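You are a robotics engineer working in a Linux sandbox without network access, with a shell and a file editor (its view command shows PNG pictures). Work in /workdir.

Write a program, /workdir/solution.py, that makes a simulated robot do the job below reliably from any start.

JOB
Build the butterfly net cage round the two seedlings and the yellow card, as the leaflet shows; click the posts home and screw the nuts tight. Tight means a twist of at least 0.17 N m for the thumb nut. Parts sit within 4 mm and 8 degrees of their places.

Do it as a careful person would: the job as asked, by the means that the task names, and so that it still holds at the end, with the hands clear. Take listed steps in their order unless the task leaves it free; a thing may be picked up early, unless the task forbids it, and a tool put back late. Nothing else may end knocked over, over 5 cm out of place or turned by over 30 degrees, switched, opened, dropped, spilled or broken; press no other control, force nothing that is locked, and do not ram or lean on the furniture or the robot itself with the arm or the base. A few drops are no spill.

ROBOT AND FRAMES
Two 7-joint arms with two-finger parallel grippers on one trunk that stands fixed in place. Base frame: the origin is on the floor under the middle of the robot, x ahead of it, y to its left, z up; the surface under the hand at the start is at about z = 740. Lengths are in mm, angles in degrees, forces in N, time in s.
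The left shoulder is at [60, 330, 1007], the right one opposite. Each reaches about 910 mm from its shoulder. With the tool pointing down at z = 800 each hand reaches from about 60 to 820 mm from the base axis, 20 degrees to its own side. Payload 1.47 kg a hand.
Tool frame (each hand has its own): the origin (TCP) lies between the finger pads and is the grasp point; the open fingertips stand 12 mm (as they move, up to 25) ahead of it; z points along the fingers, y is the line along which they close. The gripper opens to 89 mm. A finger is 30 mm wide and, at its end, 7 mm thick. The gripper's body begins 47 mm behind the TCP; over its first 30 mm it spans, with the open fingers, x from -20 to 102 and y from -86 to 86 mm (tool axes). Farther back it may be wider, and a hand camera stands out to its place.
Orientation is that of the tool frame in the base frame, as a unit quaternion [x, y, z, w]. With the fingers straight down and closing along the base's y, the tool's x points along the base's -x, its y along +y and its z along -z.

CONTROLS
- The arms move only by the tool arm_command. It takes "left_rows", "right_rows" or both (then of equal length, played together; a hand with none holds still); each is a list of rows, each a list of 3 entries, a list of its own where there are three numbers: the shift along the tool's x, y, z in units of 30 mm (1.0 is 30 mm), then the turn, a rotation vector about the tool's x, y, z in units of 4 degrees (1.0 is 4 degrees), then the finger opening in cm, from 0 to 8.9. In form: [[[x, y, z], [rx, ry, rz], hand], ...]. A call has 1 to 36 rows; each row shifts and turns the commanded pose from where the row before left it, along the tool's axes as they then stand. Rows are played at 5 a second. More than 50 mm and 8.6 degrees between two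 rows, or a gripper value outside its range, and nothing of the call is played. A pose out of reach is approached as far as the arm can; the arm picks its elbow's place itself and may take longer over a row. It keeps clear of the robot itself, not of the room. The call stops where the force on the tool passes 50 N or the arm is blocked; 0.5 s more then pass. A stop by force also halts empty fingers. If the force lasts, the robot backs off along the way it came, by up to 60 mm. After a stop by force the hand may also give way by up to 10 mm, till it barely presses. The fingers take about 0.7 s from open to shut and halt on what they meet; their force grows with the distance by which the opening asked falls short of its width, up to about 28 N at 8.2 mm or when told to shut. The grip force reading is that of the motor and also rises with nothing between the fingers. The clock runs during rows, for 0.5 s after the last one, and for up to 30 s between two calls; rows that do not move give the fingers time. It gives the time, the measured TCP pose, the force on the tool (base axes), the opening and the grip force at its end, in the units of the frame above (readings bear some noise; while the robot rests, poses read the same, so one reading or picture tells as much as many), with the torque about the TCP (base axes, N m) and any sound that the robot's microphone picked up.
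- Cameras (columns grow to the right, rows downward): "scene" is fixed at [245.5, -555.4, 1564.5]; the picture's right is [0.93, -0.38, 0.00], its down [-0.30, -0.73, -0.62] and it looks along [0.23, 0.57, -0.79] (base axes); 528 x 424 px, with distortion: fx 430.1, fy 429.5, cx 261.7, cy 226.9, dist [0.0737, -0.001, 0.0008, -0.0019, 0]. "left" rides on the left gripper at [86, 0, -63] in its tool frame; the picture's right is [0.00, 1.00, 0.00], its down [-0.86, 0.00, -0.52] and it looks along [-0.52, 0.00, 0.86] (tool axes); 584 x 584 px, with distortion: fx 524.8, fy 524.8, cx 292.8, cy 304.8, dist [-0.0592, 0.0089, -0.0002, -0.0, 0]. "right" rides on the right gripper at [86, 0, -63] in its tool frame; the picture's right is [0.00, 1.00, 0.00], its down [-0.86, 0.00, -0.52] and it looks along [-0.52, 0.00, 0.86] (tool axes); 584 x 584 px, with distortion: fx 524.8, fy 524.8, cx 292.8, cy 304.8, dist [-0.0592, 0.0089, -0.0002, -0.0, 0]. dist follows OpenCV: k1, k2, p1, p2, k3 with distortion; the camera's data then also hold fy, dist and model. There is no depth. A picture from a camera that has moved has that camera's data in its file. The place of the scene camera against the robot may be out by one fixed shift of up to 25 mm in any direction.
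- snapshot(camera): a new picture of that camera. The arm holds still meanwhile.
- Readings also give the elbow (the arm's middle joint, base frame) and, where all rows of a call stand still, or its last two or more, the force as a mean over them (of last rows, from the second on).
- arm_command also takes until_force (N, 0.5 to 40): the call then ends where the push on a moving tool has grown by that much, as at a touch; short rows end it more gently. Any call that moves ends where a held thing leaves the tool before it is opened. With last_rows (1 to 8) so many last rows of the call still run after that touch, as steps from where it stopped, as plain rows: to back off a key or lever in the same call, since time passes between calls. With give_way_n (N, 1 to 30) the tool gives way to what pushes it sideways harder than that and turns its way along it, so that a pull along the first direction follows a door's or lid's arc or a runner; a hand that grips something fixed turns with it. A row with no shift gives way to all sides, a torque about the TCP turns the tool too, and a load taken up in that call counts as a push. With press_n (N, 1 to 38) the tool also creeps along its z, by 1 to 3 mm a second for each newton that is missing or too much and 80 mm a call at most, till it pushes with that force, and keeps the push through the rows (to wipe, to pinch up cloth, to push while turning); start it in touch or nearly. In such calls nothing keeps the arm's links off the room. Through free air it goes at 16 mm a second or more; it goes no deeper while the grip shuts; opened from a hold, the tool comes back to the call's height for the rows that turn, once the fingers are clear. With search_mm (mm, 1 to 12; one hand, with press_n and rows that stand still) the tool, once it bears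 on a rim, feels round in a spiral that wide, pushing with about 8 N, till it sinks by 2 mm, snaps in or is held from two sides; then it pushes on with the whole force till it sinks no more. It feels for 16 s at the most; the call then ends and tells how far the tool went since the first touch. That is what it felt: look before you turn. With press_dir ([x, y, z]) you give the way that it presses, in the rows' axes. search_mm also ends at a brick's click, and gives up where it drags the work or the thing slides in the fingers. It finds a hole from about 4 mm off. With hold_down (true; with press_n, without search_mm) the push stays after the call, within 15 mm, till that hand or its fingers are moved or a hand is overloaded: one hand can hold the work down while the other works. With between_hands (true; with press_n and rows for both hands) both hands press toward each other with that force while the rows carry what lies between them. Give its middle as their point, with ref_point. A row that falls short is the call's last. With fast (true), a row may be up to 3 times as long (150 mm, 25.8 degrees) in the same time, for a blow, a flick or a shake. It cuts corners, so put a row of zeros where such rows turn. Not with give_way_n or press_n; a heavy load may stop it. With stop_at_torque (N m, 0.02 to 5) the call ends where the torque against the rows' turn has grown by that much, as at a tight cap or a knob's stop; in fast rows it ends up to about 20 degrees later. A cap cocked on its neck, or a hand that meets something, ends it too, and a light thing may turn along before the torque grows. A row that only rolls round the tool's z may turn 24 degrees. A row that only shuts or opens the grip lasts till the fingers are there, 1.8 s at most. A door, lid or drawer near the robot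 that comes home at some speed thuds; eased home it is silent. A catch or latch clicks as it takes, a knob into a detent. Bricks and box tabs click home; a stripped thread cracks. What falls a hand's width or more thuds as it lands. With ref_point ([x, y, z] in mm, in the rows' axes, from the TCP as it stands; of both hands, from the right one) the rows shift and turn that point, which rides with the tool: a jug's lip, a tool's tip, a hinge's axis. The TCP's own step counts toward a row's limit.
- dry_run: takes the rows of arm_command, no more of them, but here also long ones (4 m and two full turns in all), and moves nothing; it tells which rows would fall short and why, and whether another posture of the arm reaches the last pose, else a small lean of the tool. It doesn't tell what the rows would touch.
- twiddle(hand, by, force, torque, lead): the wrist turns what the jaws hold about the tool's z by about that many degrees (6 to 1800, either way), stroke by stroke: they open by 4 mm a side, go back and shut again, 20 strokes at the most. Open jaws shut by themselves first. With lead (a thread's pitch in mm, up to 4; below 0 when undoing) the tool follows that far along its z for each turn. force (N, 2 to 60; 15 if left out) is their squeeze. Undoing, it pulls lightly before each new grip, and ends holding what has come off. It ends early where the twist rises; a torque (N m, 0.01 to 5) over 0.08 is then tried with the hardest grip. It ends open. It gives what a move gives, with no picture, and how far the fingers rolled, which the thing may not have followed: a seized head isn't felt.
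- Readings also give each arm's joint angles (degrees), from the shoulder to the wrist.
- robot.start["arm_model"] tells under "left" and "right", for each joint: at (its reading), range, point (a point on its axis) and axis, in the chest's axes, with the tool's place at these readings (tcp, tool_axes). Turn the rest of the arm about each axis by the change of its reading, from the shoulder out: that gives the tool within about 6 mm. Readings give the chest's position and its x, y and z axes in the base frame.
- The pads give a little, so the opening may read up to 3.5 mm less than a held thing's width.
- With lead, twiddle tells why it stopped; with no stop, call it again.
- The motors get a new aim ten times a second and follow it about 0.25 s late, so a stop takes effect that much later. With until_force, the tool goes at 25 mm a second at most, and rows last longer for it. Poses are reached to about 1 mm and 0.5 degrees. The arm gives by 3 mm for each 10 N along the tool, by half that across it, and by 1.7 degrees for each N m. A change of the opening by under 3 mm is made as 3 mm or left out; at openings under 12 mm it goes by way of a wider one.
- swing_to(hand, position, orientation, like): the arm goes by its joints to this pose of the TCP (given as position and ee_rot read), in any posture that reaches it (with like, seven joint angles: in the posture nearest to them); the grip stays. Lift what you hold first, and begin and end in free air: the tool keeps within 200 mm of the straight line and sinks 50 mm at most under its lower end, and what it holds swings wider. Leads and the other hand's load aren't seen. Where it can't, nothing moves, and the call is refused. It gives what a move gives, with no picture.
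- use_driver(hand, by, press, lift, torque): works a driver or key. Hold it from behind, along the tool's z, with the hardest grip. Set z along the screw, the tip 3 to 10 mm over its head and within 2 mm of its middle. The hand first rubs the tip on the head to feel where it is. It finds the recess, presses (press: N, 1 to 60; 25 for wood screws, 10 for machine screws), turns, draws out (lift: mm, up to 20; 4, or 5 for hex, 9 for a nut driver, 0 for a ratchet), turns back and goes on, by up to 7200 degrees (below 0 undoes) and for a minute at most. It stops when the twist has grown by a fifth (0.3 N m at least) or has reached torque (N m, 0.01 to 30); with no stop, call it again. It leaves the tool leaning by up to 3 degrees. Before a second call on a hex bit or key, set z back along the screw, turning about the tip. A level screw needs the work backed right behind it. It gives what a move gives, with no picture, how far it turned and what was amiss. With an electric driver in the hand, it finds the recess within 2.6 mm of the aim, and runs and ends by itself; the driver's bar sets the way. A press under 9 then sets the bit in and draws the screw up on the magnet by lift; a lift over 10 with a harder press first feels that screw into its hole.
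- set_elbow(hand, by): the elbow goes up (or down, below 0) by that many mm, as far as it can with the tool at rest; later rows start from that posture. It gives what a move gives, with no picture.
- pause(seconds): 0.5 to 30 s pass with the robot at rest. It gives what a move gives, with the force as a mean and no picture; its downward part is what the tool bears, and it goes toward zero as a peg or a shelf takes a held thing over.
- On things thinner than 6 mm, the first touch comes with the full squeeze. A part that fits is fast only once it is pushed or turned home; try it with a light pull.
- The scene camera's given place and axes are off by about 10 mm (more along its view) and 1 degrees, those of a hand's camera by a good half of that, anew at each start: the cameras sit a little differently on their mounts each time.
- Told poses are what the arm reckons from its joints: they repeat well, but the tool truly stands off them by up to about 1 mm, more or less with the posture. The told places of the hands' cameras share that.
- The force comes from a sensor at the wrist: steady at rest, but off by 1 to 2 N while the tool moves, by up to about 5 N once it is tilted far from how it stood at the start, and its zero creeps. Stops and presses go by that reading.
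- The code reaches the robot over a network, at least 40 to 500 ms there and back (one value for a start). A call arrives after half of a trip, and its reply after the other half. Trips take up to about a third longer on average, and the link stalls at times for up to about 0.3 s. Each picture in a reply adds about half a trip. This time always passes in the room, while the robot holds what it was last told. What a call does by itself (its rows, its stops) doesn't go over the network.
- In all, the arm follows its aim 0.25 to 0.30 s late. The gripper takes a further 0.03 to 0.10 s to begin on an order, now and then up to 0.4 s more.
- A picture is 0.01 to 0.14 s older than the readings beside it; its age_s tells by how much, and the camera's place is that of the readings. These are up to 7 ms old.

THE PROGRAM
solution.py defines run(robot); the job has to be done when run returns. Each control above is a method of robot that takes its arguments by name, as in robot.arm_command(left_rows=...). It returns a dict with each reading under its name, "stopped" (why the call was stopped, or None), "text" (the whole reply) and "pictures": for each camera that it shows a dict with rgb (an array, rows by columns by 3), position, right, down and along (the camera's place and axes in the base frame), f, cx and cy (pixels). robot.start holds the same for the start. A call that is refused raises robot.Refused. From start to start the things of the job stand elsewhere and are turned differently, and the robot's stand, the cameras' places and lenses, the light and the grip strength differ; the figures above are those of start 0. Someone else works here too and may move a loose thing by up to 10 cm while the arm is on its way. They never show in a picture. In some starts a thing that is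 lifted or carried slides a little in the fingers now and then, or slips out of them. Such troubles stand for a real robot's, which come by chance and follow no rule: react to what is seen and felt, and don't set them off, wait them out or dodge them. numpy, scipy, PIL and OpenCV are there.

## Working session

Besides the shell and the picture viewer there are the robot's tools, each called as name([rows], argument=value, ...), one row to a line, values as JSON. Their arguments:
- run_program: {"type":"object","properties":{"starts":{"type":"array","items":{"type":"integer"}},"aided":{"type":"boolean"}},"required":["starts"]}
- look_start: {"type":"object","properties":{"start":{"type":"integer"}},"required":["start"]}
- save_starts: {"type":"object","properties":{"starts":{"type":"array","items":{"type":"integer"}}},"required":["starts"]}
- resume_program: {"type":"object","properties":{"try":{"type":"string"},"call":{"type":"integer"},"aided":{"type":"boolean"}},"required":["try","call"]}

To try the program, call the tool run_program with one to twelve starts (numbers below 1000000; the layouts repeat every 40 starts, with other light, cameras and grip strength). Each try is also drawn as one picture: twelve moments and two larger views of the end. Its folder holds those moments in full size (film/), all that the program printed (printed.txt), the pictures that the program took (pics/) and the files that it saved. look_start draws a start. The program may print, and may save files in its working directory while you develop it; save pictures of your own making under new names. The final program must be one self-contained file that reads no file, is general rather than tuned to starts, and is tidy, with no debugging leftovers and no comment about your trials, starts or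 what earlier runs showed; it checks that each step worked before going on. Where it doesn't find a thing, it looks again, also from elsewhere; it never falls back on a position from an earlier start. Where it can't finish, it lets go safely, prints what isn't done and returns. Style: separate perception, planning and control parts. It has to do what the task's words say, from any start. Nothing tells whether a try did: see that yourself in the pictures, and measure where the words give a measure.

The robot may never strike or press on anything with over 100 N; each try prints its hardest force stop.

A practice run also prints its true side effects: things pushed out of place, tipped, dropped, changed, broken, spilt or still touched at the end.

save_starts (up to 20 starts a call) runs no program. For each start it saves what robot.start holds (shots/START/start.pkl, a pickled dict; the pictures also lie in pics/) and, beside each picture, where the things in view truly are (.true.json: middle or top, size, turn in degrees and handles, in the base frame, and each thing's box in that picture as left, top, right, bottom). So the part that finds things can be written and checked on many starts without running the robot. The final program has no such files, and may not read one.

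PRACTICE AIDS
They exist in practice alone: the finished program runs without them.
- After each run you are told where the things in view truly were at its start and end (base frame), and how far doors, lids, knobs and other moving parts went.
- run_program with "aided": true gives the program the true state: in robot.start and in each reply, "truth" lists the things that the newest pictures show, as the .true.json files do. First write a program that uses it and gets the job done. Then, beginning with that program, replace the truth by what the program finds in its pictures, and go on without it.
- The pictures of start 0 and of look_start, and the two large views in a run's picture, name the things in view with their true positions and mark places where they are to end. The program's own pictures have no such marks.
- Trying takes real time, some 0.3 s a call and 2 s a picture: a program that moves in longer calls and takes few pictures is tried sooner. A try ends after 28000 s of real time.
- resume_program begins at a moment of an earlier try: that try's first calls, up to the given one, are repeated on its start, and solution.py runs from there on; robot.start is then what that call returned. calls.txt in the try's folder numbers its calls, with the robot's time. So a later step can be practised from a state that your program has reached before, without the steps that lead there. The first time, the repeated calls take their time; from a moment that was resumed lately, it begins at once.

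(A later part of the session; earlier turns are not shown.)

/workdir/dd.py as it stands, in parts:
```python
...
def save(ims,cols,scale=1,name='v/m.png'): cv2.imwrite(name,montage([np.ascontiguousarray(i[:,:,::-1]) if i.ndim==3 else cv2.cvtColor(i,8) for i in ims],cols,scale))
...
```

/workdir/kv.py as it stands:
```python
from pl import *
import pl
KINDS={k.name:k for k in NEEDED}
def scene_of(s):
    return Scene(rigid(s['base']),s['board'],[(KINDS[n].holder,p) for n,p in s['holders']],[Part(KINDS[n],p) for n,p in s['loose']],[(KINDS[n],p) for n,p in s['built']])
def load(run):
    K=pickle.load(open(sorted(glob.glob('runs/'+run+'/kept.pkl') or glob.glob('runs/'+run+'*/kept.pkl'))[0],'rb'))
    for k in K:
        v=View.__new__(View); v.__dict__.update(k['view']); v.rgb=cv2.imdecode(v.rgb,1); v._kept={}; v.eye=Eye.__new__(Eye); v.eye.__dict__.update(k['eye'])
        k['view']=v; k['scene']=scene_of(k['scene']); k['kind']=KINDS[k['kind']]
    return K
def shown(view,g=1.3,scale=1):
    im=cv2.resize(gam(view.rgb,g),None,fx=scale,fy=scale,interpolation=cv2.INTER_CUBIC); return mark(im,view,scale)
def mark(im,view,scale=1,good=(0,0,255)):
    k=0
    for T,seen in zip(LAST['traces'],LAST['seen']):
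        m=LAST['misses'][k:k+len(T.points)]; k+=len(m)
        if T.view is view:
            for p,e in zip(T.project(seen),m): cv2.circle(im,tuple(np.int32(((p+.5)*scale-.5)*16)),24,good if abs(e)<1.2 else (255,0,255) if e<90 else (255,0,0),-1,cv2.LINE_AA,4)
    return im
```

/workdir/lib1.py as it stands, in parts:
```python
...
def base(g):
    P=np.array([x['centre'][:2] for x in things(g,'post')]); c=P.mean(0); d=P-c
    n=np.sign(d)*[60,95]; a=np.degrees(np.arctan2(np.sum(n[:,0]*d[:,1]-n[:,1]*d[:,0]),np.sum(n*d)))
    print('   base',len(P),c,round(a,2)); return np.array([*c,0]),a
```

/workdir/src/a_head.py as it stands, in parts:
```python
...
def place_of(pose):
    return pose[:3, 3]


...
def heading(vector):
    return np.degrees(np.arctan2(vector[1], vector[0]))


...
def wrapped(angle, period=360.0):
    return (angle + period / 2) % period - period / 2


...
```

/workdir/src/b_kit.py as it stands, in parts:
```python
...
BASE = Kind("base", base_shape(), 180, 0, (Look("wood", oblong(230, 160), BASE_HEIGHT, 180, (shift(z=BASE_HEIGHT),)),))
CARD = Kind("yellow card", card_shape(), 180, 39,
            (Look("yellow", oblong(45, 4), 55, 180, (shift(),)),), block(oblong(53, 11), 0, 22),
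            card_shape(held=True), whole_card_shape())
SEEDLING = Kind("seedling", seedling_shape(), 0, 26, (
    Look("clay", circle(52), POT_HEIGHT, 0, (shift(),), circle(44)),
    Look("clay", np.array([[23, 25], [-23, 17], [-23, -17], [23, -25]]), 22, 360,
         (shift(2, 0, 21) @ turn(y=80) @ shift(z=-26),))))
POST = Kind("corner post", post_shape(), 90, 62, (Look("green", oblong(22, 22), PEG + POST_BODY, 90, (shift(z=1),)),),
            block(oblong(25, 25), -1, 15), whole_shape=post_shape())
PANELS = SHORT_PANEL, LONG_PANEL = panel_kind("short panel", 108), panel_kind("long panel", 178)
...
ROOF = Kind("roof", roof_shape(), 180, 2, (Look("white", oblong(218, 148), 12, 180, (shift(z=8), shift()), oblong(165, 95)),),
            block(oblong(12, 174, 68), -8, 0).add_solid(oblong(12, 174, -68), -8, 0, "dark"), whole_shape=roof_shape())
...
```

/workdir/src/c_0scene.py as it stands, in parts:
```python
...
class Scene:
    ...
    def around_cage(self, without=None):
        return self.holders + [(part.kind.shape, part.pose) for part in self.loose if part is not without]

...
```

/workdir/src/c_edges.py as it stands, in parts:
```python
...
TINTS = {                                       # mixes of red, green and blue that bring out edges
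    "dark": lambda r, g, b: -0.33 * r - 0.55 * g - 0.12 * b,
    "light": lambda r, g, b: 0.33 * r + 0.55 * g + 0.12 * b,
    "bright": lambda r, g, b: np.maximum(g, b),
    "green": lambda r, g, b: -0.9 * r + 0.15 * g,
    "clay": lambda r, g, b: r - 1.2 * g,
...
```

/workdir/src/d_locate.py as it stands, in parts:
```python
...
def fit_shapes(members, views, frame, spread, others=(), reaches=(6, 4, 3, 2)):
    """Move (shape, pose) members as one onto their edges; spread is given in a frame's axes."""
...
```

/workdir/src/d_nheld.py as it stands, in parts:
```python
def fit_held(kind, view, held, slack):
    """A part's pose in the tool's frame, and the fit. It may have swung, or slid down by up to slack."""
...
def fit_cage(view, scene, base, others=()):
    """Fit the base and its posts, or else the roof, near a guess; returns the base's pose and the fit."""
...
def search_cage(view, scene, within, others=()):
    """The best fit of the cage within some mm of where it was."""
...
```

View /workdir/v/m.png

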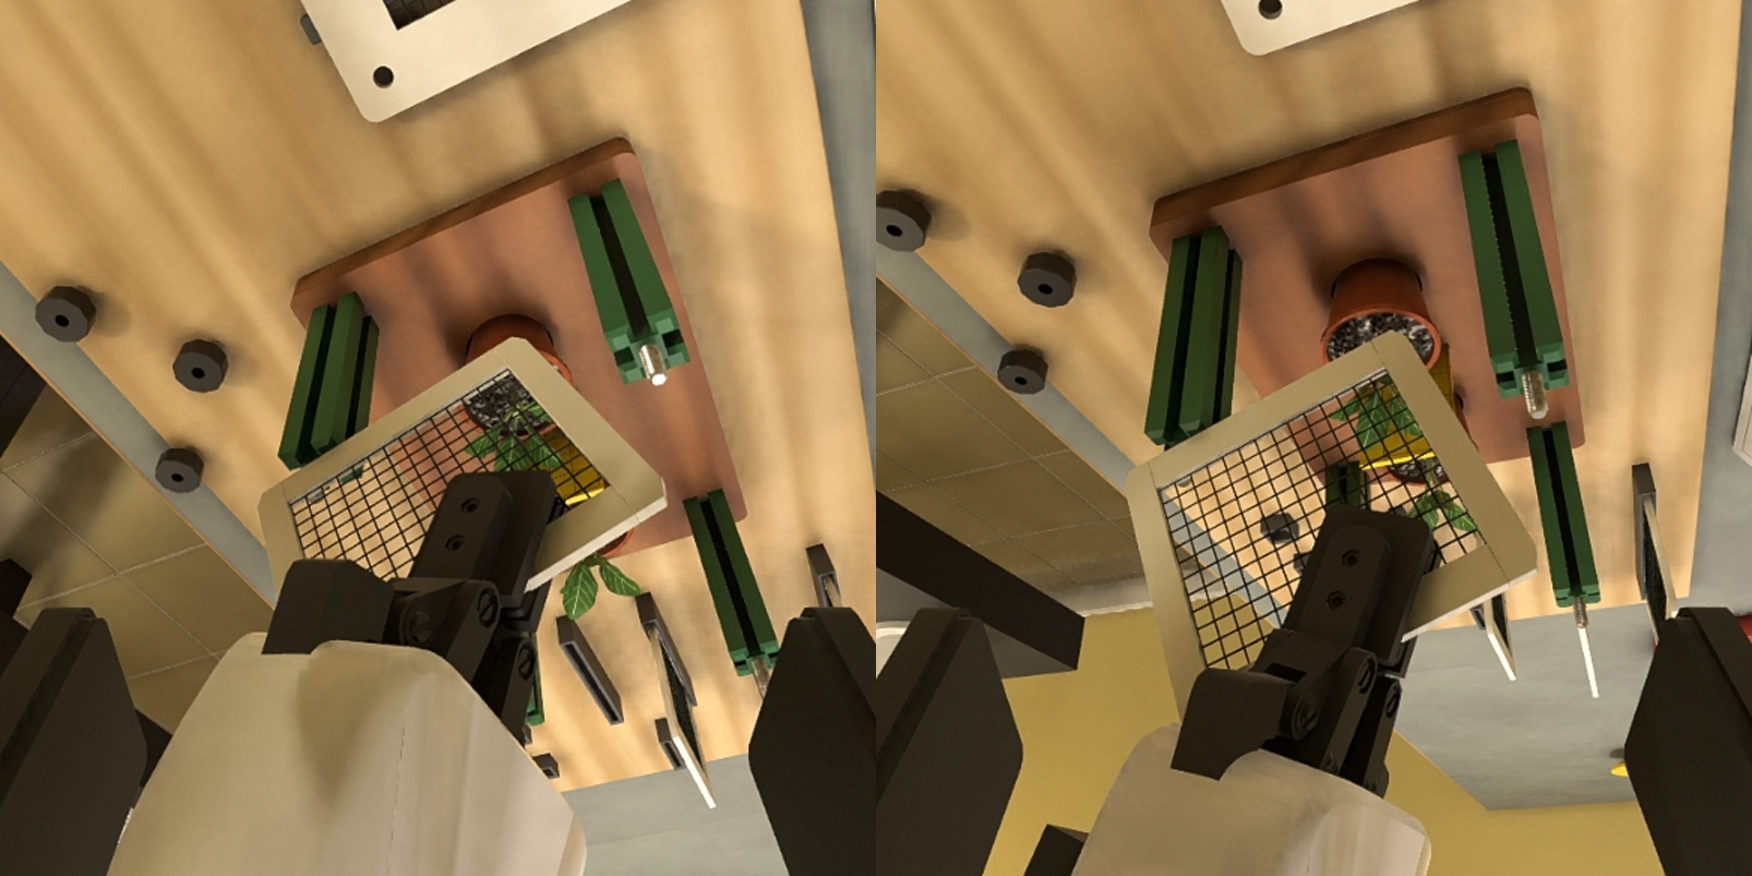

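```bash
cd /workdir && cat src/d_nheld.py src/d_locate.py src/c_edges.py; cat > t58.py <<'E'
from kv import *
K=load('053_start291')
for k in K:
    if k['call']<=491:
        b=k['scene'].base; print(k['tag'],k['call'],k['kind'].name,place_of(b),round(heading(b[:3,0]),2), place_of(k['view'].tool))
E
python3 t58.py
```

```text
def fit_held(kind, view, held, slack):
    """A part's pose in the tool's frame, and the fit. It may have swung, or slid down by up to slack."""
    shape, pads = kind.held_shape or kind.shape, view.tool @ shift(z=tip_depth(view.opening) - 10)
    pads = shift(*place_of(pads)) @ turn(z=heading(pads[:3, 1]) - 90)

    def fitted(pose, slide=3):
        spread = [0.7, 0.3, slide, 0.3, 1.5, 2 if kind is ROOF else 0.3]
        fit = fit_shapes([(shape, pose)], [view], pads, spread, reaches=(10, 6, 4, 2))
        moved = fit.move @ pose @ inverse(view.tool @ held)
        doubt = min(0.012 * tilt_of(moved) ** 2, 0.25) + 0.012 * abs(turn_of(moved)[2]) + 0.006 * distance(moved @ pads, pads)
        return fit.score - doubt, inverse(view.tool) @ fit.move @ pose, fit

    results = [fitted(view.tool @ held, 1)]
    if results[0][2].score < 0.8:
        results += [fitted(shift(z=-slide) @ view.tool @ held) for slide in np.arange(3, slack + 2, 4)]
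        swung = [pads @ turn(y=y, z=z) @ inverse(pads) @ view.tool @ held
                 for y in range(-18, 19, 3) for z in (range(-9, 10, 3) if kind is ROOF else [0])]
        slides = (grid(3, 0, slack / 2 + 2, 1.0) - slack / 2 * UP) @ pads[:3, :3].T
        results += [fitted(pose) for pose in likeliest(shape, [view], swung, slides, 4)]
    return max(results, key=lambda result: result[0] + 0.04 * (result is results[0]))[1:]


def fit_cage(view, scene, base, others=()):
    """Fit the base and its posts, or else the roof, near a guess; returns the base's pose and the fit."""
    cage = replace(scene, base=base).cage()
    firm = ([member for member in cage if member[0] is ROOF.shape]
            or [member for member in cage if member[0] in (BASE.shape, POST.shape)])
    around = [member for member in cage if all(member is not other for other in firm)]
    reach = np.clip(2000 / (view.camera[2, 3] - firm[-1][1][2, 3]), 8, 18)
    fit = fit_shapes(firm, [view], base, [3, 3, 0.7, 0, 0, 1.5], [*around, *scene.around_cage(), *others],
                     np.geomspace(reach, 2, 5))
    return fit.move @ base, fit


def search_cage(view, scene, within, others=()):
    """The best fit of the cage within some mm of where it was."""
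    kind, seat = next((entry for entry in scene.built if entry[0] is ROOF), (BASE, shift()))
    turned = [scene.base @ turn(z=by) @ seat for by in np.arange(-within / 4, within / 4 + 0.1, 1.5)]
    guesses = likeliest(kind.shape, [view], turned, grid(within, within, 0, 1.0 if within < 20 else 2.5), 3)
    results = [fit_cage(view, scene, guess @ inverse(seat), others) for guess in guesses]
    return max(results, key=lambda result: result[1].score)


def fit_seated(kind, seat, view, scene):
    """Fit a part that should sit at a seat; returns how far it is off, as a pose, and the fit."""
    pose = scene.base @ seat
    around = replace(scene, built=[entry for entry in scene.built if entry[1] is not seat]).things()
    spread = [1, 1, 2, 1, 1, 2 * bool(kind.period)]
    plays = {NUT: [shift(z=4)], CARD: [turned_about(9 * UP, (by, 0, 0), shift()) for by in (-6, -3, 3, 6)]}
    fits = [(fit_shapes([(kind.shape, guess)], [view], guess, spread, around), guess)
            for guess in (pose @ play for play in [shift(), *plays.get(kind, [])])]
    fit, guess = max(fits, key=lambda entry: entry[0].score)
    return inverse(pose) @ fit.move @ guess, fit


@dataclass
class Fit:
    """How well shapes lie on the edges in some views after they were moved."""
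    move: np.ndarray
    matched: float
    looked_for: float
    weakest: float              # the share that is matched of the edges that run in the worst direction

    @property
    def share(self):
        return self.matched / max(self.looked_for, 1)

    @property
    def score(self):
        return (self.share + self.weakest) / 2


def fit_shapes(members, views, frame, spread, others=(), reaches=(6, 4, 3, 2)):
    """Move (shape, pose) members as one onto their edges; spread is given in a frame's axes."""
    cameras, frame = [inverse(view.camera) for view in views], rigid(frame)
    pairs = []
    for view, camera in zip(views, cameras):
        around = [*members, *others, (hand_shape(round(view.opening)), view.tool)]
        around = [(shape, camera @ pose) for shape, pose in around]
        pairs += [(view, shape, around[:i] + around[i + 1:]) for i, (shape, _) in enumerate(members)]

    def move(values):
        return frame @ nudge(values[:6]) @ inverse(frame)

    def seen_at(values):
        moved = move(values)
        return [turn(*aim, 0) @ camera @ moved @ pose
                for camera, aim in zip(cameras, values[6:].reshape(-1, 2)) for _, pose in members]

    aims = [AIM_ERROR if len(views) > 1 else 0] * 2 * len(views)
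    values, traces, misses = adjust(pairs, seen_at, [*spread, *aims], reaches=reaches)
    weights = np.concatenate([trace.weight for trace in traces])
    LAST.update(traces=traces, misses=misses, seen=seen_at(values), values=values)  # dev
    matched = weights * (np.abs(misses) < 1.2)
    facing = (np.vstack([trace.across for trace in traces]) @ circle(2, sides=24).T) ** 4
    return Fit(move(values), matched.sum(), weights.sum(), np.min((matched @ facing + 1) / (weights @ facing + 2)))


def likeliest(shape, views, poses, offsets, count):
    """Of all poses moved by all offsets, those whose edges meet the most contrast."""
    scored = []
    for pose in poses:
        total, number = np.zeros(len(offsets)), 0
        for view in views:
            camera = inverse(view.camera)
            trace = Trace(view, shape, camera @ pose, [(hand_shape(round(view.opening)), camera @ view.tool)])
            if len(trace.points):
                pixels = view.project(apply(pose, trace.points)[:, None, :] + offsets)
                total += trace.contrast(pixels, max(2.0, view.focal[0] / np.linalg.norm(place_of(camera @ pose))))
                number += trace.weight.sum()
        scored.append((total.max() / (number + 10), shift(*offsets[total.argmax()]) @ pose))
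    return [pose for _, pose in sorted(scored, key=lambda entry: -entry[0])[:count]]


def grid(x, y, z, step=2.0):
    """Offsets within so many mm along each axis."""
    return np.array(list(itertools.product(*(step * np.arange(-(r // step), r // step + 1) for r in (x, y, z)))))


# ======================================================================================
# Perception
# ======================================================================================

BASE_COLOUR = np.array([0.80, 0.66, 0.68])      # colours are scaled so that bare board is white
TINTS = {                                       # mixes of red, green and blue that bring out edges
    "dark": lambda r, g, b: -0.33 * r - 0.55 * g - 0.12 * b,
    "light": lambda r, g, b: 0.33 * r + 0.55 * g + 0.12 * b,
    "bright": lambda r, g, b: np.maximum(g, b),
    "green": lambda r, g, b: -0.9 * r + 0.15 * g,
    "clay": lambda r, g, b: r - 1.2 * g,
    "white": lambda r, g, b: -0.45 * r + 0.2 * g + 0.7 * b,
    "pale": lambda r, g, b: b - 0.93 * r,
    "yellow": lambda r, g, b: -0.45 * r + 1.2 * g - 0.55 * b,
}
MARKS = {                                       # how far a colour is that of a kind of thing, 0 to 1
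    "wood": lambda r, g, b: ramp(g / r, 1.15, 0.65),
    "board": lambda r, g, b: ramp(abs(g / r - 1.02), 0.13, 0.08) * ramp(b / g, 1.27, 1.17) * ramp(g, 0.45, 0.6),
    "yellow": lambda r, g, b: ramp(b / g, 0.92, 0.7) * ramp(g / r, 0.85, 0.95) * ramp(g, 0.5, 0.7),
    "clay": lambda r, g, b: ramp(g / r, 0.82, 0.68),
    "green": lambda r, g, b: ramp(g / r, 1.3, 1.65),
    "white": lambda r, g, b: ramp(b, 1.2, 1.55),
    "pale": lambda r, g, b: ramp(b - r, 0.0, 0.3),
    "grey": lambda r, g, b: ramp(g, 0.6, 0.4) * ramp(b / g, 0.95, 1.1),
}
EDGE_SLOPE = 0.012                              # the weakest change of tint per pixel at an edge
AIM_ERROR = 0.06                                # how far views from different postures disagree


def ramp(values, nought, one):
    return np.clip((values - nought) / (one - nought), 0, 1)


class Eye:
    """What is known of one hand's camera: its true place on the hand and its colour cast."""

    def __init__(self, picture, tool):
        self.told_mount = inverse(tool) @ told_camera(picture)
        self.mount = self.told_mount
        self.white = np.array([190.0, 150.0, 96.0])


def told_camera(picture):
    pose = shift(*picture["position"])
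    axes = np.column_stack([picture["right"], picture["down"], picture["along"]])
    pose[:3, :3] = Rotation.from_matrix(axes).as_matrix()
    return pose


class View:
    """One picture of a hand's camera."""

    def __init__(self, picture, eye, position, opening):
        self.eye, self.opening = eye, opening
        self.rgb = np.asarray(picture["rgb"], np.uint8)
        self.tool = told_camera(picture) @ inverse(eye.told_mount)
        self.tool[:3, 3] = position
        self.focal = np.array([picture["f"], picture.get("fy", picture["f"])])
        self.centre = np.array([picture["cx"], picture["cy"]])
        self.lens = np.array(picture.get("dist", np.zeros(5)), float)
        self.size = np.array(self.rgb.shape[1::-1])
        self._kept = {}

    @property
    def camera(self):
        return self.tool @ self.eye.mount

    def pixels(self, points):
        """Where points in the camera's frame lie in the picture (far off, if out of sight)."""
        depth = np.maximum(points[..., 2], 1e-3)
        x, y = np.clip(points[..., 0] / depth, -1.2, 1.2), np.clip(points[..., 1] / depth, -1.2, 1.2)
        k1, k2, p1, p2, k3 = self.lens
        square = x * x + y * y
        scale = 1 + square * (k1 + square * (k2 + square * k3))
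        bent = np.stack([x * scale + 2 * p1 * x * y + p2 * (square + 2 * x * x),
                         y * scale + 2 * p2 * x * y + p1 * (square + 2 * y * y)], -1)
        return bent * self.focal + self.centre

    def project(self, points):
        return self.pixels(apply(inverse(self.camera), points))

    def shows(self, pixels, border=4):
        return np.all((pixels >= border) & (pixels <= self.size - 1 - border), -1)

    def _keep(self, key, make):
        key = (key, *self.eye.white)
        if key not in self._kept:
            self._kept[key] = make()
        return self._kept[key]

    def colours(self):
        return self.rgb.astype(np.float32) / self.eye.white.astype(np.float32)

    def tinted(self, tint):
        return self._keep(TINTS[tint], lambda: TINTS[tint](*cv2.split(self.colours())))

    def marked(self, mark):
        return self._keep(MARKS[mark], lambda: MARKS[mark](*cv2.split(cv2.GaussianBlur(self.colours(), (3, 3), 0.6) + 0.01)))

    def unhidden(self):
        """1 where the picture shows the room, 0 where it shows the fingers."""
        mask = np.ones(self.rgb.shape[:2], np.float32)
        for solid in hand_shape(round(self.opening)).solids:
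            if solid.tint:
                hull = cv2.convexHull(np.int32(self.pixels(apply(inverse(self.eye.mount), solid.corners))))
                cv2.fillConvexPoly(mask, hull, 0)
        return cv2.erode(mask, np.ones((9, 9)))


def sample(image, pixels, outside=0.0):
    """The image's values at an array of pixel positions."""
    flat = np.asarray(pixels, np.float32).reshape(-1, 2)
    padded = np.zeros((-(-len(flat) // 1024) * 1024 or 1024, 2), np.float32)
    padded[:len(flat)] = flat
    values = cv2.remap(image, padded.reshape(-1, 1024, 2), None, cv2.INTER_LINEAR, borderValue=outside)
    return values.reshape(-1, *image.shape[2:])[:len(flat)].reshape(pixels.shape[:-1] + image.shape[2:])


def crosses(solid, points, eye, grow, behind):
    """Which sight lines from the eye to the points (or on behind them) meet a solid."""
    planes = solid.planes
    at_point = points @ planes[:, :3].T + planes[:, 3] - grow
    change = planes[:, :3] @ eye + planes[:, 3] - grow - at_point
    meet = -at_point / np.where(np.abs(change) < 1e-9, 1e-9, change)
    enter = np.where(change <= -1e-9, meet, -np.inf).max(1)
    leave = np.where(change > -1e-9, meet, np.inf).min(1)
    return np.maximum(enter, -2.0 if behind else 0.0) < np.minimum(leave, 1.0)


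def showing_edges(view, shape, seen_at, others):
    """Indices of a shape's edge points that a view shows; poses are in the camera's frame."""
    eye = place_of(inverse(seen_at))
    points = shape.edges[:, 0]
    facing = np.einsum("nkj,nj->nk", shape.edges[:, 3:], eye - points) > 0
    index = np.flatnonzero((facing[:, 0] != facing[:, 1]) & view.shows(view.pixels(apply(seen_at, points))))
    for number, solid in enumerate(shape.solids):
        if solid.tint:
            owners = shape.owners[index]
            hidden = crosses(solid, points[index], eye, -0.2, False)
            blends = crosses(solid, points[index], eye, 0.5, True) & (shape.tints[index] == solid.tint)
            index = index[~((hidden | blends) & (owners != number) & (owners >= 0) | hidden & (owners < 0))]
    for other, other_at in others:
        other_eye = place_of(inverse(other_at))
        local = apply(inverse(other_at) @ seen_at, points)
        local += 3 * unit(other_eye - local)
        if crosses(other.box, local[index], other_eye, 1.0, False).any():
            for solid in other.solids:
                if solid.tint:
                    index = index[~crosses(solid, local[index], other_eye, 1.0, False)]
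    return index


class Trace:
    """The edge points of one shape in one view, and the edges found near them."""

    def __init__(self, view, shape, seen_at, others=()):
        index = showing_edges(view, shape, seen_at, others)
        self.view, self.points, self.tints = view, shape.edges[index, 0], shape.tints[index]
        self.pixels = self.project(seen_at)
        along, outward = (view.pixels(apply(seen_at, self.points + 0.1 * shape.edges[index, k])) - self.pixels
                          for k in (1, 2))
        self.along = unit(along)
        self.weight = np.linalg.norm(along, axis=1) * apply(seen_at, self.points)[:, 2] / (0.1 * view.focal[0])
        across = self.along[:, ::-1] * [1, -1]
        self.across = across * np.sign(np.sum(across * outward, 1))[:, None]
        self.found = self.strength = None

    def project(self, seen_at):
        return self.view.pixels(apply(seen_at, self.points))

    def tint_at(self, pixels):
        """Each edge point's own tint at pixel positions that are listed point by point."""
        values = np.zeros(pixels.shape[:-1], np.float32)
        for tint in set(self.tints):
            values[self.tints == tint] = sample(self.view.tinted(tint), pixels[self.tints == tint])
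        return values

    def contrast(self, pixels, gap):
        """How much contrast the edges meet in all, for each of several sets of pixel positions."""
        gap = gap * self.across[:, None, :]
        return self.weight @ np.tanh((self.tint_at(pixels - gap) - self.tint_at(pixels + gap)) / 0.25)

    def search(self, reach):
        """Find the edge across each point, within so many pixels."""
        steps = np.arange(-reach - 3, reach + 3.1, 0.5)
        line = self.pixels[:, None, :] + steps[:, None] * self.across[:, None, :]
        profile = np.mean([self.tint_at(line + k * self.along[:, None, :]) for k in (-1, 0, 1)], 0)
        fall = -2 * ndimage.gaussian_filter1d(profile, 1.5, axis=1, order=1, mode="nearest")
        middle, before, after = fall[:, 1:-1], fall[:, :-2], fall[:, 2:]
        peaks = (middle >= before) & (middle > after) & (np.abs(steps[1:-1]) <= reach)
        best = np.argmax(np.where(peaks, middle, 0) * np.exp(-(steps[1:-1] / reach) ** 2), 1)
        peaks, middle, before, after = (v[np.arange(len(best)), best] for v in (peaks, middle, before, after))
        offset = steps[best + 1] + 0.25 * (after - before) / np.maximum(2 * middle - before - after, 1e-9)
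        self.found = self.pixels + np.where(peaks, offset, 0)[:, None] * self.across
        self.strength = np.where(peaks, middle, 0)
        return self

    def misses(self, seen_at):
        return np.sum((self.found - self.project(seen_at)) * self.across, 1)


def nudge(values):
    """A small pose from three shifts and three turns."""
    return shift(*values[:3]) @ turn(*values[3:])


def adjust(pairs, seen_at, spread, start=None, reaches=(4, 3, 2, 2)):
    """Fit unknowns so that shapes lie on the edges in their views.

    pairs lists (view, shape, other shapes); seen_at gives the shapes' poses in their cameras for
    values of the unknowns, which are expected within spread of 0. Returns the values, the traces
    and each edge point's remaining miss in pixels (large where no edge was found).
    """
    spread = np.asarray(spread, float)
    free = np.flatnonzero(spread)
    values = np.zeros(len(spread)) if start is None else np.array(start, float)

    def misses(at):
        return np.concatenate([trace.misses(pose) for trace, pose in zip(traces, seen_at(at))])

    for reach in reaches:
        traces = [Trace(view, shape, pose, others).search(reach)
                  for (view, shape, others), pose in zip(pairs, seen_at(values))]
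        trust = np.clip(np.concatenate([trace.strength for trace in traces]) / EDGE_SLOPE - 1, 0, 2) / 2
        trust *= np.concatenate([trace.weight for trace in traces])
        miss = misses(values)
        slopes = np.column_stack([(miss - misses(values + 0.02 * np.eye(len(spread))[k])) / 0.02 for k in free])
        step = np.zeros(len(free))
        for width in (reach, reach / 2, reach / 4, reach / 4):
            weight = trust / (1 + ((miss - slopes @ step) / width) ** 2) ** 2
            step = np.linalg.solve(slopes.T @ (slopes * weight[:, None]) + np.diag(spread[free] ** -2),
                                   slopes.T @ (weight * miss) - values[free] * spread[free] ** -2)
        values[free] += step
    return values, traces, np.where(trust > 0, misses(values), 99.0)
hover 106 yellow card [663.8  -20.11 767.67] 89.94 [651.1 -19.7 881.1]
seated 118 yellow card [663.67 -19.83 767.53] 90.02 [672.  -25.1 999.9]
hover 137 seedling [663.67 -19.83 767.53] 90.02 [663.2 -66.2 844.8]
seated 153 seedling [663.51 -20.14 767.79] 89.9 [662.5 -73.5 947.5]
hover 172 seedling [663.51 -20.14 767.79] 89.9 [664.4  27.  846. ]
seated 188 seedling [663.18 -20.37 767.53] 89.94 [685.1  64.5 941. ]
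hover 217 thumb nut [663.18 -20.37 767.53] 89.94 [524.5  66.2 802. ]
hover 252 corner post [663.18 -20.37 767.53] 89.94 [714.7  74.3 914.5]
seated 271 corner post [664.54 -20.06 767.57] 89.67 [ 729.    72.3 1016. ]
hover 298 corner post [664.54 -20.06 767.57] 89.67 [ 714.1 -115.8  914. ]
seated 321 corner post [665.5  -20.23 767.71] 90.0 [ 732.5 -119.8 1034.3]
hover 346 corner post [665.5  -20.23 767.71] 90.0 [605.5  59.8 913.1]
seated 362 corner post [666.86 -18.33 767.65] 89.96 [ 609.1   83.7 1033.6]
hover 381 corner post [666.86 -18.33 767.65] 89.96 [ 592.7 -113.5  914. ]
seated 404 corner post [666.51 -18.04 767.83] 89.86 [ 658.1 -111.6 1025.7]
hover 432 short panel [666.51 -18.04 767.83] 89.86 [ 669.6   76.9 1016.6]
hover 477 short panel [666.68 -15.   767.68] 89.88 [ 671.2   79.5 1018.7]
hover 491 short panel [666.69 -14.71 767.47] 89.96 [ 668.8   80.3 1021. ]
```

```bash
cd /workdir && cat > t59.py <<'E'
from kv import *
K=load('053_start291')
k=[k for k in K if k['call']==432][0]; v=k['view']; s=k['scene']
held,fit=fit_held(k['kind'],v,k['held'],36)
others=[(k['kind'].shape,v.tool@held)]
ims=[]
b,f=fit_cage(v,s,s.base,others); print(place_of(b),f.share,f.weakest,f.matched); ims.append(shown(v,1.3,2)[250:1000,400:1168])
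b,f=search_cage(v,s,12,others); print(place_of(b),f.share,f.weakest,f.matched)
cage=s.cage(); firm=[m for m in cage if m[0] in (BASE.shape,POST.shape)]
around=[m for m in cage if all(m is not o for o in firm)]
f=fit_shapes(firm,[v],s.base,[.01,.01,.01,0,0,.01],[*around,*s.around_cage(),*others],(3,2)); print(f.share,f.weakest); ims.append(shown(v,1.3,2)[250:1000,400:1168])
save(ims,2)
print(v.eye.mount, v.eye.told_mount)
E
python3 t59.py
```

```text
[666.68 -18.28 767.67] 0.6949484798845457 0.31268261495240873 114.04319976183217
[666.68 -15.   767.68] 0.816418029328276 0.6154770322607037 119.22386667385311
0.7067794108465355 0.3433304782535423
[[  0.    -0.86  -0.51  71.95]
 [  1.     0.01  -0.01  -2.76]
 [  0.01  -0.51   0.86 -48.18]
 [  0.     0.     0.     1.  ]] [[ -0.    -0.86  -0.52  86.08]
 [  1.    -0.     0.     0.33]
 [ -0.    -0.52   0.86 -62.87]
 [  0.     0.     0.     1.  ]]
```

View /workdir/v/m.png

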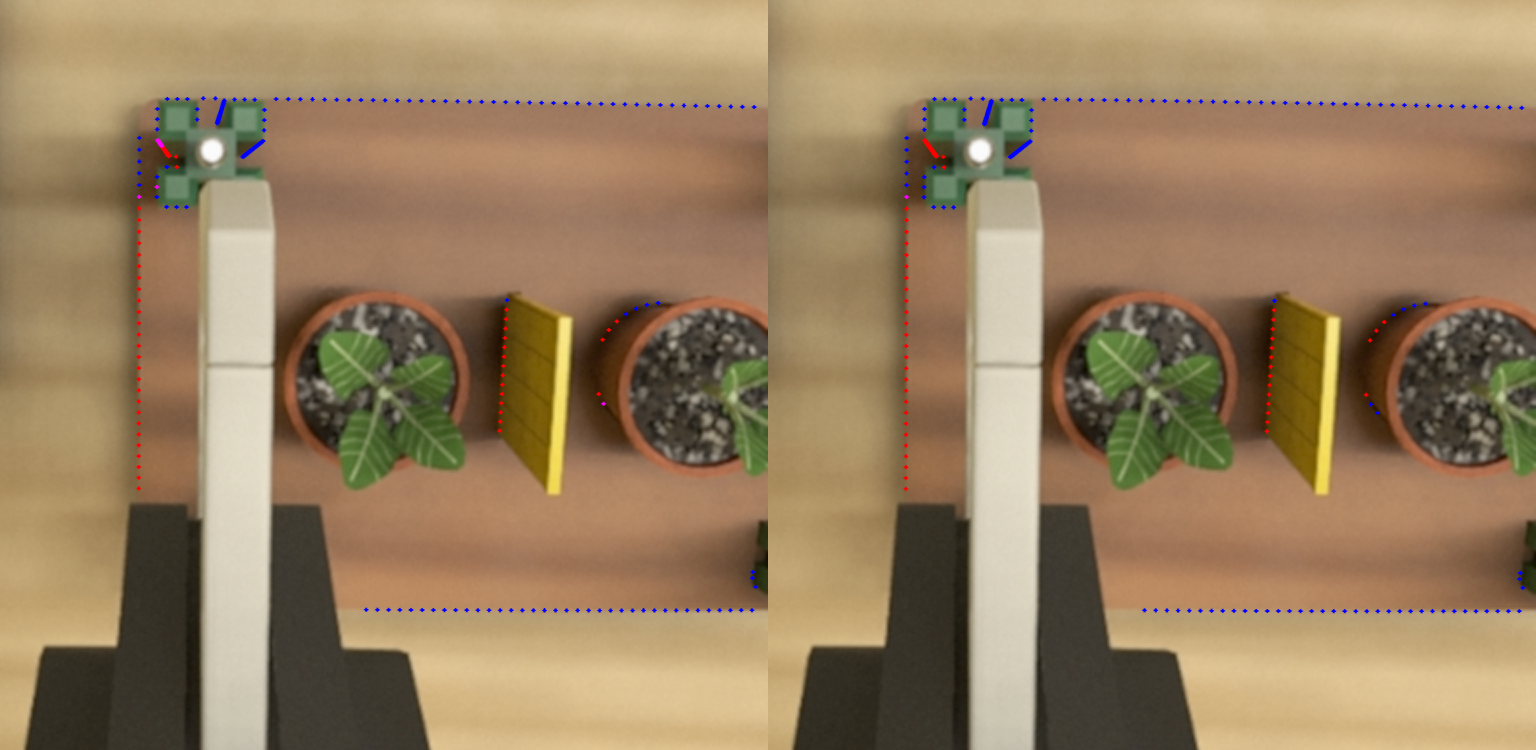

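```bash
cd /workdir; nproc; ls -la --time-style=full-iso runs/053_start*/log.txt | cut -c30-; cat src/d_mfind.py | head -120; cat src/c_0scene.py
```

```text
2
9 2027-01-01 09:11:28.953423522 +0000 runs/053_start260/log.txt
6 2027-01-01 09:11:52.528053227 +0000 runs/053_start262/log.txt
3 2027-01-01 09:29:09.709307823 +0000 runs/053_start267/log.txt
6 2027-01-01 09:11:39.165917546 +0000 runs/053_start281/log.txt
9 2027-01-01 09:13:27.799226407 +0000 runs/053_start283/log.txt
7 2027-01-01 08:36:43.923964290 +0000 runs/053_start284/log.txt
5 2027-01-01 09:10:48.992050547 +0000 runs/053_start285/log.txt
5 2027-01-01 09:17:42.972068008 +0000 runs/053_start290/log.txt
7 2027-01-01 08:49:57.144753379 +0000 runs/053_start291/log.txt
5 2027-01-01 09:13:10.347393004 +0000 runs/053_start299/log.txt


def top_view(views, mark, z):
    """A colour mark on the level z, seen from above: its mean over the views that show a place."""
    columns, rows = np.meshgrid(*map(np.arange, MAP_SIZE))
    points = level(np.column_stack([columns.ravel(), rows.ravel()]) * CELL + MAP_CORNER, z)
    total, count = blank_map(), blank_map()
    for view in views:
        pixels, unhidden = view.project(points).reshape(*total.shape, 2), view.unhidden()
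        total += sample(view.marked(mark) * unhidden, pixels)
        count += sample(unhidden, pixels)
    return total / np.maximum(count, 0.5)


def spots(chart, look, count, least):
    """Level poses at which a look's outline fits the marks on a map best."""
    reach = int(np.linalg.norm(look.outline, axis=1).max() / CELL) + 6
    best, yaws = blank_map(-1), blank_map()
    for yaw in np.arange(0, max(look.period, 1), np.clip(150 / reach, 3, 12)):
        def filled(ring):
            points = apply(turn(z=yaw), level(ring, 0))[:, :2] / CELL + reach
            return cv2.fillConvexPoly(np.zeros((2 * reach + 1,) * 2, np.float32), np.int32(points * 16), 1, shift=4)

        inside = filled(look.outline) - (0 if look.hole is None else filled(look.hole))
        around = cv2.dilate(inside, disc(8)) - cv2.dilate(inside, disc(2))
        score = cv2.filter2D(chart, -1, inside / inside.sum() - around / around.sum())
        yaws[score > best] = yaw
        best = np.maximum(best, score)
    for _ in range(count):
        _, score, _, (column, row) = cv2.minMaxLoc(best)
        if score < least:
            return
        spot = shift(*(MAP_CORNER + CELL * np.array([column, row]))) @ turn(z=yaws[row, column])
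        paint(best, apply(spot, level(look.outline * 1.6 + 5 * np.sign(look.outline), 0)), -1)
        yield spot, score


def views_of(point, views, count=3):
    """The nearest views that show a point."""
    def shows(view):
        pixel = view.project(point)
        return view.shows(pixel, 15) and sample(view.unhidden(), pixel) > 0.5

    return sorted(filter(shows, views), key=lambda view: np.linalg.norm(place_of(view.camera) - point))[:count]


def fit_part(part, views, scene, guess, reaches=(5, 3, 2)):
    """Fit a loose part near a guess. An upright one keeps its height and stays upright."""
    free = tilt_of(guess) > 1 and len(views) > 1
    spread = [4, 4, 4 * free, 10 * free, 10 * free, 6 * bool(part.kind.period or free)]
    middle = apply(guess, [0, 0, part.kind.middle])
    fit = fit_shapes([(part.kind.shape, guess)], views, shift(*middle), spread, scene.things(part), reaches)
    return fit.move @ guess, fit


def settled(kind, pose, scene):
    """A tilted part, raised out of the ground and, if round, turned about its axis so that its y axis is level."""
    if tilt_of(pose) < 1:
        return pose
    ground = min(map(scene.ground, apply(pose, kind.shape.box.corners)))
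    raised = shift(z=max(0, ground - apply(pose, kind.shape.skin)[:, 2].min())) @ pose
    return raised if kind.period else raised @ turn(z=heading(-pose[2, :2]))


def best_pose(part, views, scene, guesses, within=10):
    """The best fit of a part near any of some poses. An upright one wins where they are close."""
    results = []
    for upright in (True, False):
        poses = [pose for pose in guesses if (tilt_of(pose) < 1) == upright]
        offsets = grid(within, within, 0 if upright or len(views) < 2 else 4)
        for guess in likeliest(part.kind.shape, views, poses, offsets, 2 if upright else 5):
            pose, fit = fit_part(part, views, scene, guess)
            if part.kind in PANELS:         # the seams of its frame are easily taken for its ends
                lengthwise = grid(14, 0, 0, 0.5) @ pose[:3, :3].T
                pose, fit = fit_part(part, views, scene, *likeliest(part.kind.shape, views, [pose], lengthwise, 1))
            results.append((fit.share + 0.04 * upright, settled(part.kind, pose, scene), fit))
        if results and max(result[0] for result in results) > 0.95:
            break
    return max(results, key=lambda result: result[0])[1:]


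def find_parts(kind, views, scene, count, strayed=False):
    """Up to so many parts of a kind that are not in the scene yet. A strayed one may be anywhere."""
    levels = list(scene.free_levels(220 if strayed else 75))
    found = []
    for (height, free), look in itertools.product(levels if strayed and kind not in (*PANELS, ROOF) else levels[:1], kind.looks):
        chart = top_view(views, look.mark, height + look.height) * free
        for spot, score in spots(chart, look, 2 * count + 3, 0.2):
            spot[2, 3] = scene.ground(place_of(spot))
            part = Part(kind, spot @ look.poses[0])
            near = views_of(part.middle, views)
            if near:
                part.pose, fit = best_pose(part, near, scene, [spot @ pose for pose in look.poses])
                if DEBUG: print("   ", kind.name, part.middle, round(tilt_of(part.pose)), len(near), round(fit.matched), round(fit.share, 2), round(score,2))  # dev
                if fit.share > 0.6 and fit.matched > 20 and scene.depths(apply(part.pose, kind.shape.skin)).max() < 1.5:
                    found.append((fit.share + 0.4 * score, part))
    parts = []
    for _, part in sorted(found, key=lambda entry: -entry[0]):
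        if all(np.linalg.norm(part.middle - other.middle) > 15 for other in parts):
            parts.append(part)
    return parts[:count]


def find_base(view, table_height):
    """The base's rough pose, or None. Its colour tells the camera's colour cast."""
    look = BASE.looks[0]
    chart = top_view([view], look.mark, table_height + BOARD_HEIGHT + look.height)
    patch = level(np.array([(x, y) for x in range(-100, 101, 10) for y in (-40, -30, 30, 40)]), 0)
    for spot, _ in spots(chart, look, 4, 0.05):
        guess = shift(z=table_height + BOARD_HEIGHT) @ spot @ look.poses[0]
        view.eye.white = np.maximum(np.median(sample(view.rgb, view.project(apply(guess, patch))), 0), 1) / BASE_COLOUR
        fit = fit_shapes([(BASE.shape, guess)], [view], guess, [10, 10, 20, 0, 0, 4], reaches=(12, 8, 5, 3, 2))
        if fit.share > 0.6 and fit.matched > 200:
            return fit.move @ guess
    return None


def find_board(views, base):
    """The corners of the top of the board that the base stands on."""
    z = base[2, 3] - BASE_HEIGHT


# ======================================================================================
# The scene: what is known of the things on the table
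# ======================================================================================

CELL, MAP_CORNER, MAP_SIZE = 2.0, np.array([100.0, -750.0]), (460, 760)     # maps are seen from above


def cells(points):
    """Column and row of points on a map."""
    return (np.asarray(points)[..., :2] - MAP_CORNER) / CELL


def blank_map(value=0.0):
    return np.full(MAP_SIZE[::-1], value, np.float32)


def paint(chart, points, value):
    cv2.fillConvexPoly(chart, cv2.convexHull(np.int32(np.round(cells(points) * 16))), float(value), shift=4)


def inside(corners, point):
    """How far inside an outline a point lies, seen from above."""
    return cv2.pointPolygonTest(np.float32(corners[:, :2]), (float(point[0]), float(point[1])), True)


def disc(radius):
    size = 2 * int(round(radius / CELL)) + 1
    return cv2.getStructuringElement(cv2.MORPH_ELLIPSE, (size, size))


@dataclass(eq=False)
class Part:
    kind: Kind
    pose: np.ndarray

    @property
    def middle(self):
        return apply(self.pose, [0, 0, self.kind.middle])


@dataclass
class Scene:
    base: np.ndarray
    board: np.ndarray = None                        # the corners of its top
    holders: list = field(default_factory=list)     # (shape, pose)
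    loose: list = field(default_factory=list)       # parts that are still to be used
    built: list = field(default_factory=list)       # (kind, seat on the base)

    @property
    def board_height(self):
        return self.board[0, 2]

    def cage_top(self):
        """The corners of the level on the cage that a part can lie on."""
        if any(kind is ROOF for kind, _ in self.built):
            return apply(self.base, level(oblong(218, 148), POST_BODY + ROOF_PLATE))
        return apply(self.base, level(oblong(230, 160), 0))

    def ground(self, point):
        if inside(self.cage_top(), point) > 0:
            return self.cage_top()[0, 2]
        return self.board_height - (BOARD_HEIGHT if inside(self.board, point) < 0 else 0)

    def cage(self):
        return [(BASE.shape, self.base)] + [(kind.shape, self.base @ seat) for kind, seat in self.built]

    def around_cage(self, without=None):
        return self.holders + [(part.kind.shape, part.pose) for part in self.loose if part is not without]

    def things(self, without=None):
        return self.cage() + self.around_cage(without)

    def without(self, part):
        return replace(self, loose=[other for other in self.loose if other is not part])

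    def depths(self, points):
        """How deep points lie in known parts."""
        depths = np.full(len(points), -np.inf)
        for shape, pose in replace(self, holders=[]).things()[1:]:
            local = apply(inverse(pose), points)
            for planes in (solid.planes for solid in shape.solids if solid.tint):
                depths = np.maximum(depths, -np.max(local @ planes[:, :3].T + planes[:, 3], 1))
        return depths

    def free_levels(self, margin):
        """The heights at which parts may lie, each with a map of where: round the cage and on it."""
        around, on_cage = blank_map(), blank_map()
        paint(around, self.board, 1)
        around = cv2.dilate(around, disc(margin))
        paint(on_cage, self.cage_top(), 1)
        for chart, height in ((around, self.board_height), (on_cage, self.cage_top()[0, 2])):
            for shape, pose in replace(self, holders=[]).things():
                for corners in (apply(pose, solid.corners) for solid in shape.solids if solid.tint):
                    if chart is around or corners[:, 2].max() > height + 9:
                        paint(chart, corners, 0)
            yield height, chart
```

```bash
cd /workdir && cat > t60.py <<'E'
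from kv import *
import time
mode=sys.argv[1]
def wood(k,l):
    return lambda r,g,b: k*(r-g)/(r+g+0.1) - l*(0.33*r+0.55*g+0.12*b)
variants={'dark':TINTS['dark'],'c2.5':wood(2.5,0),'c2.5+l':wood(2.5,1),'c2+.5l':wood(2,.5),'c4+.5l':wood(4,.5)}
sh=BASE.shape
outer=(sh.owners==0)&(sh.tints=='dark')
for n,f in variants.items(): TINTS[n]=f
runs=sorted(glob.glob('runs/049_*')+glob.glob('runs/053_*')+glob.glob('runs/041_*'))[int(mode)::2]
R=[]
for run in runs:
    try: K=load(run[5:])
    except Exception as e: print(run,e); continue
    K=[k for k in K if k['tag'] in('hover','seated') and k['kind'] in (CARD,SEEDLING,POST,*PANELS) and not any(e[0] is ROOF for e in k['scene'].built)]
    for k in K:
        v,s=k['view'],k['scene']
        if k['tag']=='hover' and (abs(k['target'][0,3])>100 or abs(k['target'][1,3])>70): continue
        if k['tag']=='seated' and k['call']%3: continue
        others=[(k['kind'].shape,v.tool@k['held'])] if k['tag']=='hover' else []
        row={}
        for n in variants:
            sh.tints[outer]=n
            b,f=fit_cage(v,s,s.base,others); row[n]=(*place_of(b)-place_of(s.base),wrapped(heading(b[:3,0])-heading(s.base[:3,0])),f.share,f.weakest)
        R.append((run,k['call'],k['tag'],k['kind'].name,row))
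pickle.dump(R,open(f'/tmp/t60_{mode}.pkl','wb'))
E
(time python3 t60.py 0 & python3 t60.py 1; wait) 2>&1 | tail -5
cat > t61.py <<'E'
import pickle,numpy as np
np.set_printoptions(precision=2,suppress=True,linewidth=200)
R=pickle.load(open('/tmp/t60_0.pkl','rb'))+pickle.load(open('/tmp/t60_1.pkl','rb'))
print(len(R))
for tag in ('hover','seated'):
  for n in R[0][4]:
    A=np.array([r[4][n] for r in R if r[2]==tag]); D=np.array([r[4]['dark'] for r in R if r[2]==tag])
    print(tag,n.ljust(8),'share',np.percentile(A[:,4],[1,5,25,50]),'weak',np.percentile(A[:,5],[1,5,25,50]),'trig',np.sum((A[:,4]<.75)|(A[:,5]<.5)),'move',np.percentile(np.linalg.norm(A[:,:2],axis=1),[50,75,90]),'dz',np.median(A[:,2]).round(2),'vs dark',np.percentile(np.linalg.norm((A-D)[:,:2],axis=1),[50,90,99]))
E
python3 t61.py
```

```text
real	1m32.676s
user	1m31.238s
sys	0m0.455s
478
hover dark     share [0.6  0.68 0.79 0.87] weak [0.29 0.43 0.6  0.75] trig 68 move [0.66 1.06 1.54] dz -0.01 vs dark [0. 0. 0.]
hover c2.5     share [0.68 0.81 0.89 0.94] weak [0.46 0.58 0.75 0.86] trig 10 move [0.66 1.11 1.61] dz -0.1 vs dark [0.03 0.09 3.47]
hover c2.5+l   share [0.68 0.77 0.86 0.92] weak [0.45 0.53 0.7  0.82] trig 17 move [0.68 1.09 1.59] dz -0.03 vs dark [0.02 0.06 2.53]
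hover c2+.5l   share [0.68 0.78 0.86 0.93] weak [0.45 0.54 0.71 0.83] trig 16 move [0.67 1.1  1.6 ] dz -0.05 vs dark [0.02 0.06 3.56]
hover c4+.5l   share [0.68 0.8  0.88 0.93] weak [0.48 0.57 0.73 0.84] trig 12 move [0.67 1.11 1.62] dz -0.07 vs dark [0.02 0.07 3.41]
seated dark     share [0.72 0.76 0.81 0.85] weak [0.43 0.51 0.69 0.76] trig 10 move [0.01 0.02 0.04] dz -0.01 vs dark [0. 0. 0.]
seated c2.5     share [0.78 0.82 0.87 0.9 ] weak [0.45 0.6  0.79 0.84] trig 5 move [0.05 0.06 0.08] dz -0.16 vs dark [0.04 0.07 0.12]
seated c2.5+l   share [0.76 0.8  0.85 0.89] weak [0.44 0.55 0.76 0.81] trig 5 move [0.02 0.04 0.06] dz -0.07 vs dark [0.02 0.04 0.06]
seated c2+.5l   share [0.77 0.8  0.86 0.89] weak [0.45 0.6  0.77 0.81] trig 5 move [0.03 0.04 0.06] dz -0.08 vs dark [0.02 0.05 0.07]
seated c4+.5l   share [0.78 0.81 0.87 0.9 ] weak [0.45 0.6  0.78 0.83] trig 5 move [0.03 0.05 0.07] dz -0.11 vs dark [0.03 0.06 0.09]
```

```bash
cd /workdir && cat >> t61.py <<'E'
for r in R:
    a,d=np.array(r[4]['c2.5']),np.array(r[4]['dark'])
    if np.linalg.norm((a-d)[:2])>.5 or a[4]<.75 or a[5]<.5: print(r[0][5:],r[1],r[2],r[3],a,d)
E
python3 t61.py | tail -n +12
```

```text
041_start165 450 hover corner post [ 2.15 -3.25  0.05 -0.94  1.    0.95] [ 2.09 -0.96  0.01 -0.97  0.81  0.52]
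041_start173 627 seated long panel [-0.06 -0.04 -0.38  0.02  0.76  0.4 ] [-0.01  0.   -0.05 -0.    0.77  0.4 ]
041_start173 649 hover long panel [-0.12 -0.02 -0.31 -0.07  0.72  0.59] [-0.11 -0.03 -0.32 -0.06  0.64  0.59]
041_start177 513 seated long panel [-0.03 -0.   -0.17  0.01  0.8   0.44] [-0.    0.01 -0.01  0.    0.79  0.43]
041_start196 568 hover long panel [-2.74 -0.03 -0.48 -0.34  0.7   0.56] [-2.76 -0.03 -0.45 -0.34  0.73  0.56]
049_start240 513 seated long panel [-0.05  0.02 -0.2   0.03  0.78  0.48] [-0.01  0.02 -0.02  0.    0.78  0.47]
049_start240 534 hover long panel [ 0.11  0.05 -0.37 -0.03  0.68  0.59] [ 0.12  0.05 -0.38 -0.03  0.68  0.59]
049_start242 499 hover long panel [ 0.1  -0.15 -0.18  0.03  0.84  0.49] [ 0.12 -0.14 -0.01  0.03  0.8   0.49]
049_start242 544 hover long panel [-0.04 -0.03 -0.3  -0.06  0.7   0.53] [-0.03 -0.03 -0.31 -0.06  0.69  0.54]
053_start285 314 hover corner post [-0.32  0.1   0.48  0.03  0.91  0.75] [-0.59  2.52  0.03  0.01  0.72  0.4 ]
053_start291 477 hover short panel [-0.05 -3.15 -0.45  0.09  0.85  0.68] [ 0.01  0.29 -0.21  0.07  0.76  0.59]
053_start291 491 hover short panel [-0.71 -2.8  -0.17  0.25  0.86  0.7 ] [-0.62 -0.26  0.15  0.18  0.78  0.6 ]
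053_start291 595 hover short panel [ 0.68  1.39 -0.04 -0.53  0.05  0.02] [ 0.41 -2.88  0.   -0.61  0.33  0.21]
053_start291 641 hover short panel [-0.55 -3.05 -0.69  0.3   0.87  0.69] [-0.45  0.01 -0.45  0.25  0.72  0.52]
053_start291 665 hover short panel [-1.18 -2.43 -0.08  0.52  0.87  0.68] [-1.05  0.85  0.25  0.55  0.76  0.56]
053_start291 809 hover short panel [-0.71 -3.3  -0.08 -0.08  0.94  0.8 ] [-0.64  0.2   0.21 -0.05  0.68  0.55]
053_start291 840 hover short panel [-0.67 -3.34 -0.18  0.24  0.95  0.84] [-0.6   0.49  0.12  0.25  0.71  0.54]
053_start291 855 hover short panel [-0.27 -3.74 -0.18  0.04  0.96  0.84] [-0.25 -0.04 -0.06  0.04  0.74  0.61]
041_start176 555 seated long panel [-0.02 -0.03 -0.21 -0.    0.8   0.49] [-0.   -0.01 -0.02  0.    0.8   0.5 ]
041_start198 552 seated long panel [-0.05  0.05 -0.26  0.01  0.81  0.47] [ 0.01  0.07 -0.04  0.    0.81  0.48]
041_start198 576 hover long panel [ 0.21  0.08 -0.14 -0.03  0.57  0.45] [ 0.19  0.08 -0.11 -0.02  0.57  0.45]
041_start198 585 hover long panel [-0.09 -0.05 -0.39  0.    0.62  0.45] [-0.07 -0.05 -0.43 -0.    0.62  0.45]
049_start241 343 hover corner post [-0.63  0.03  0.16  0.05  0.85  0.64] [-0.63  1.2   0.14  0.01  0.6   0.25]
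049_start243 331 hover corner post [ 0.33  0.45 -0.12  0.06  0.83  0.67] [ 0.22 -0.11 -0.27 -0.02  0.61  0.28]
049_start251 555 hover long panel [0.57 0.76 0.02 0.11 0.67 0.38] [ 0.46  0.56 -0.05 -0.01  0.7   0.44]
053_start262 521 hover long panel [ 0.03  0.49 -0.38  0.05  0.8   0.47] [ 0.    0.49 -0.34  0.03  0.72  0.52]
```

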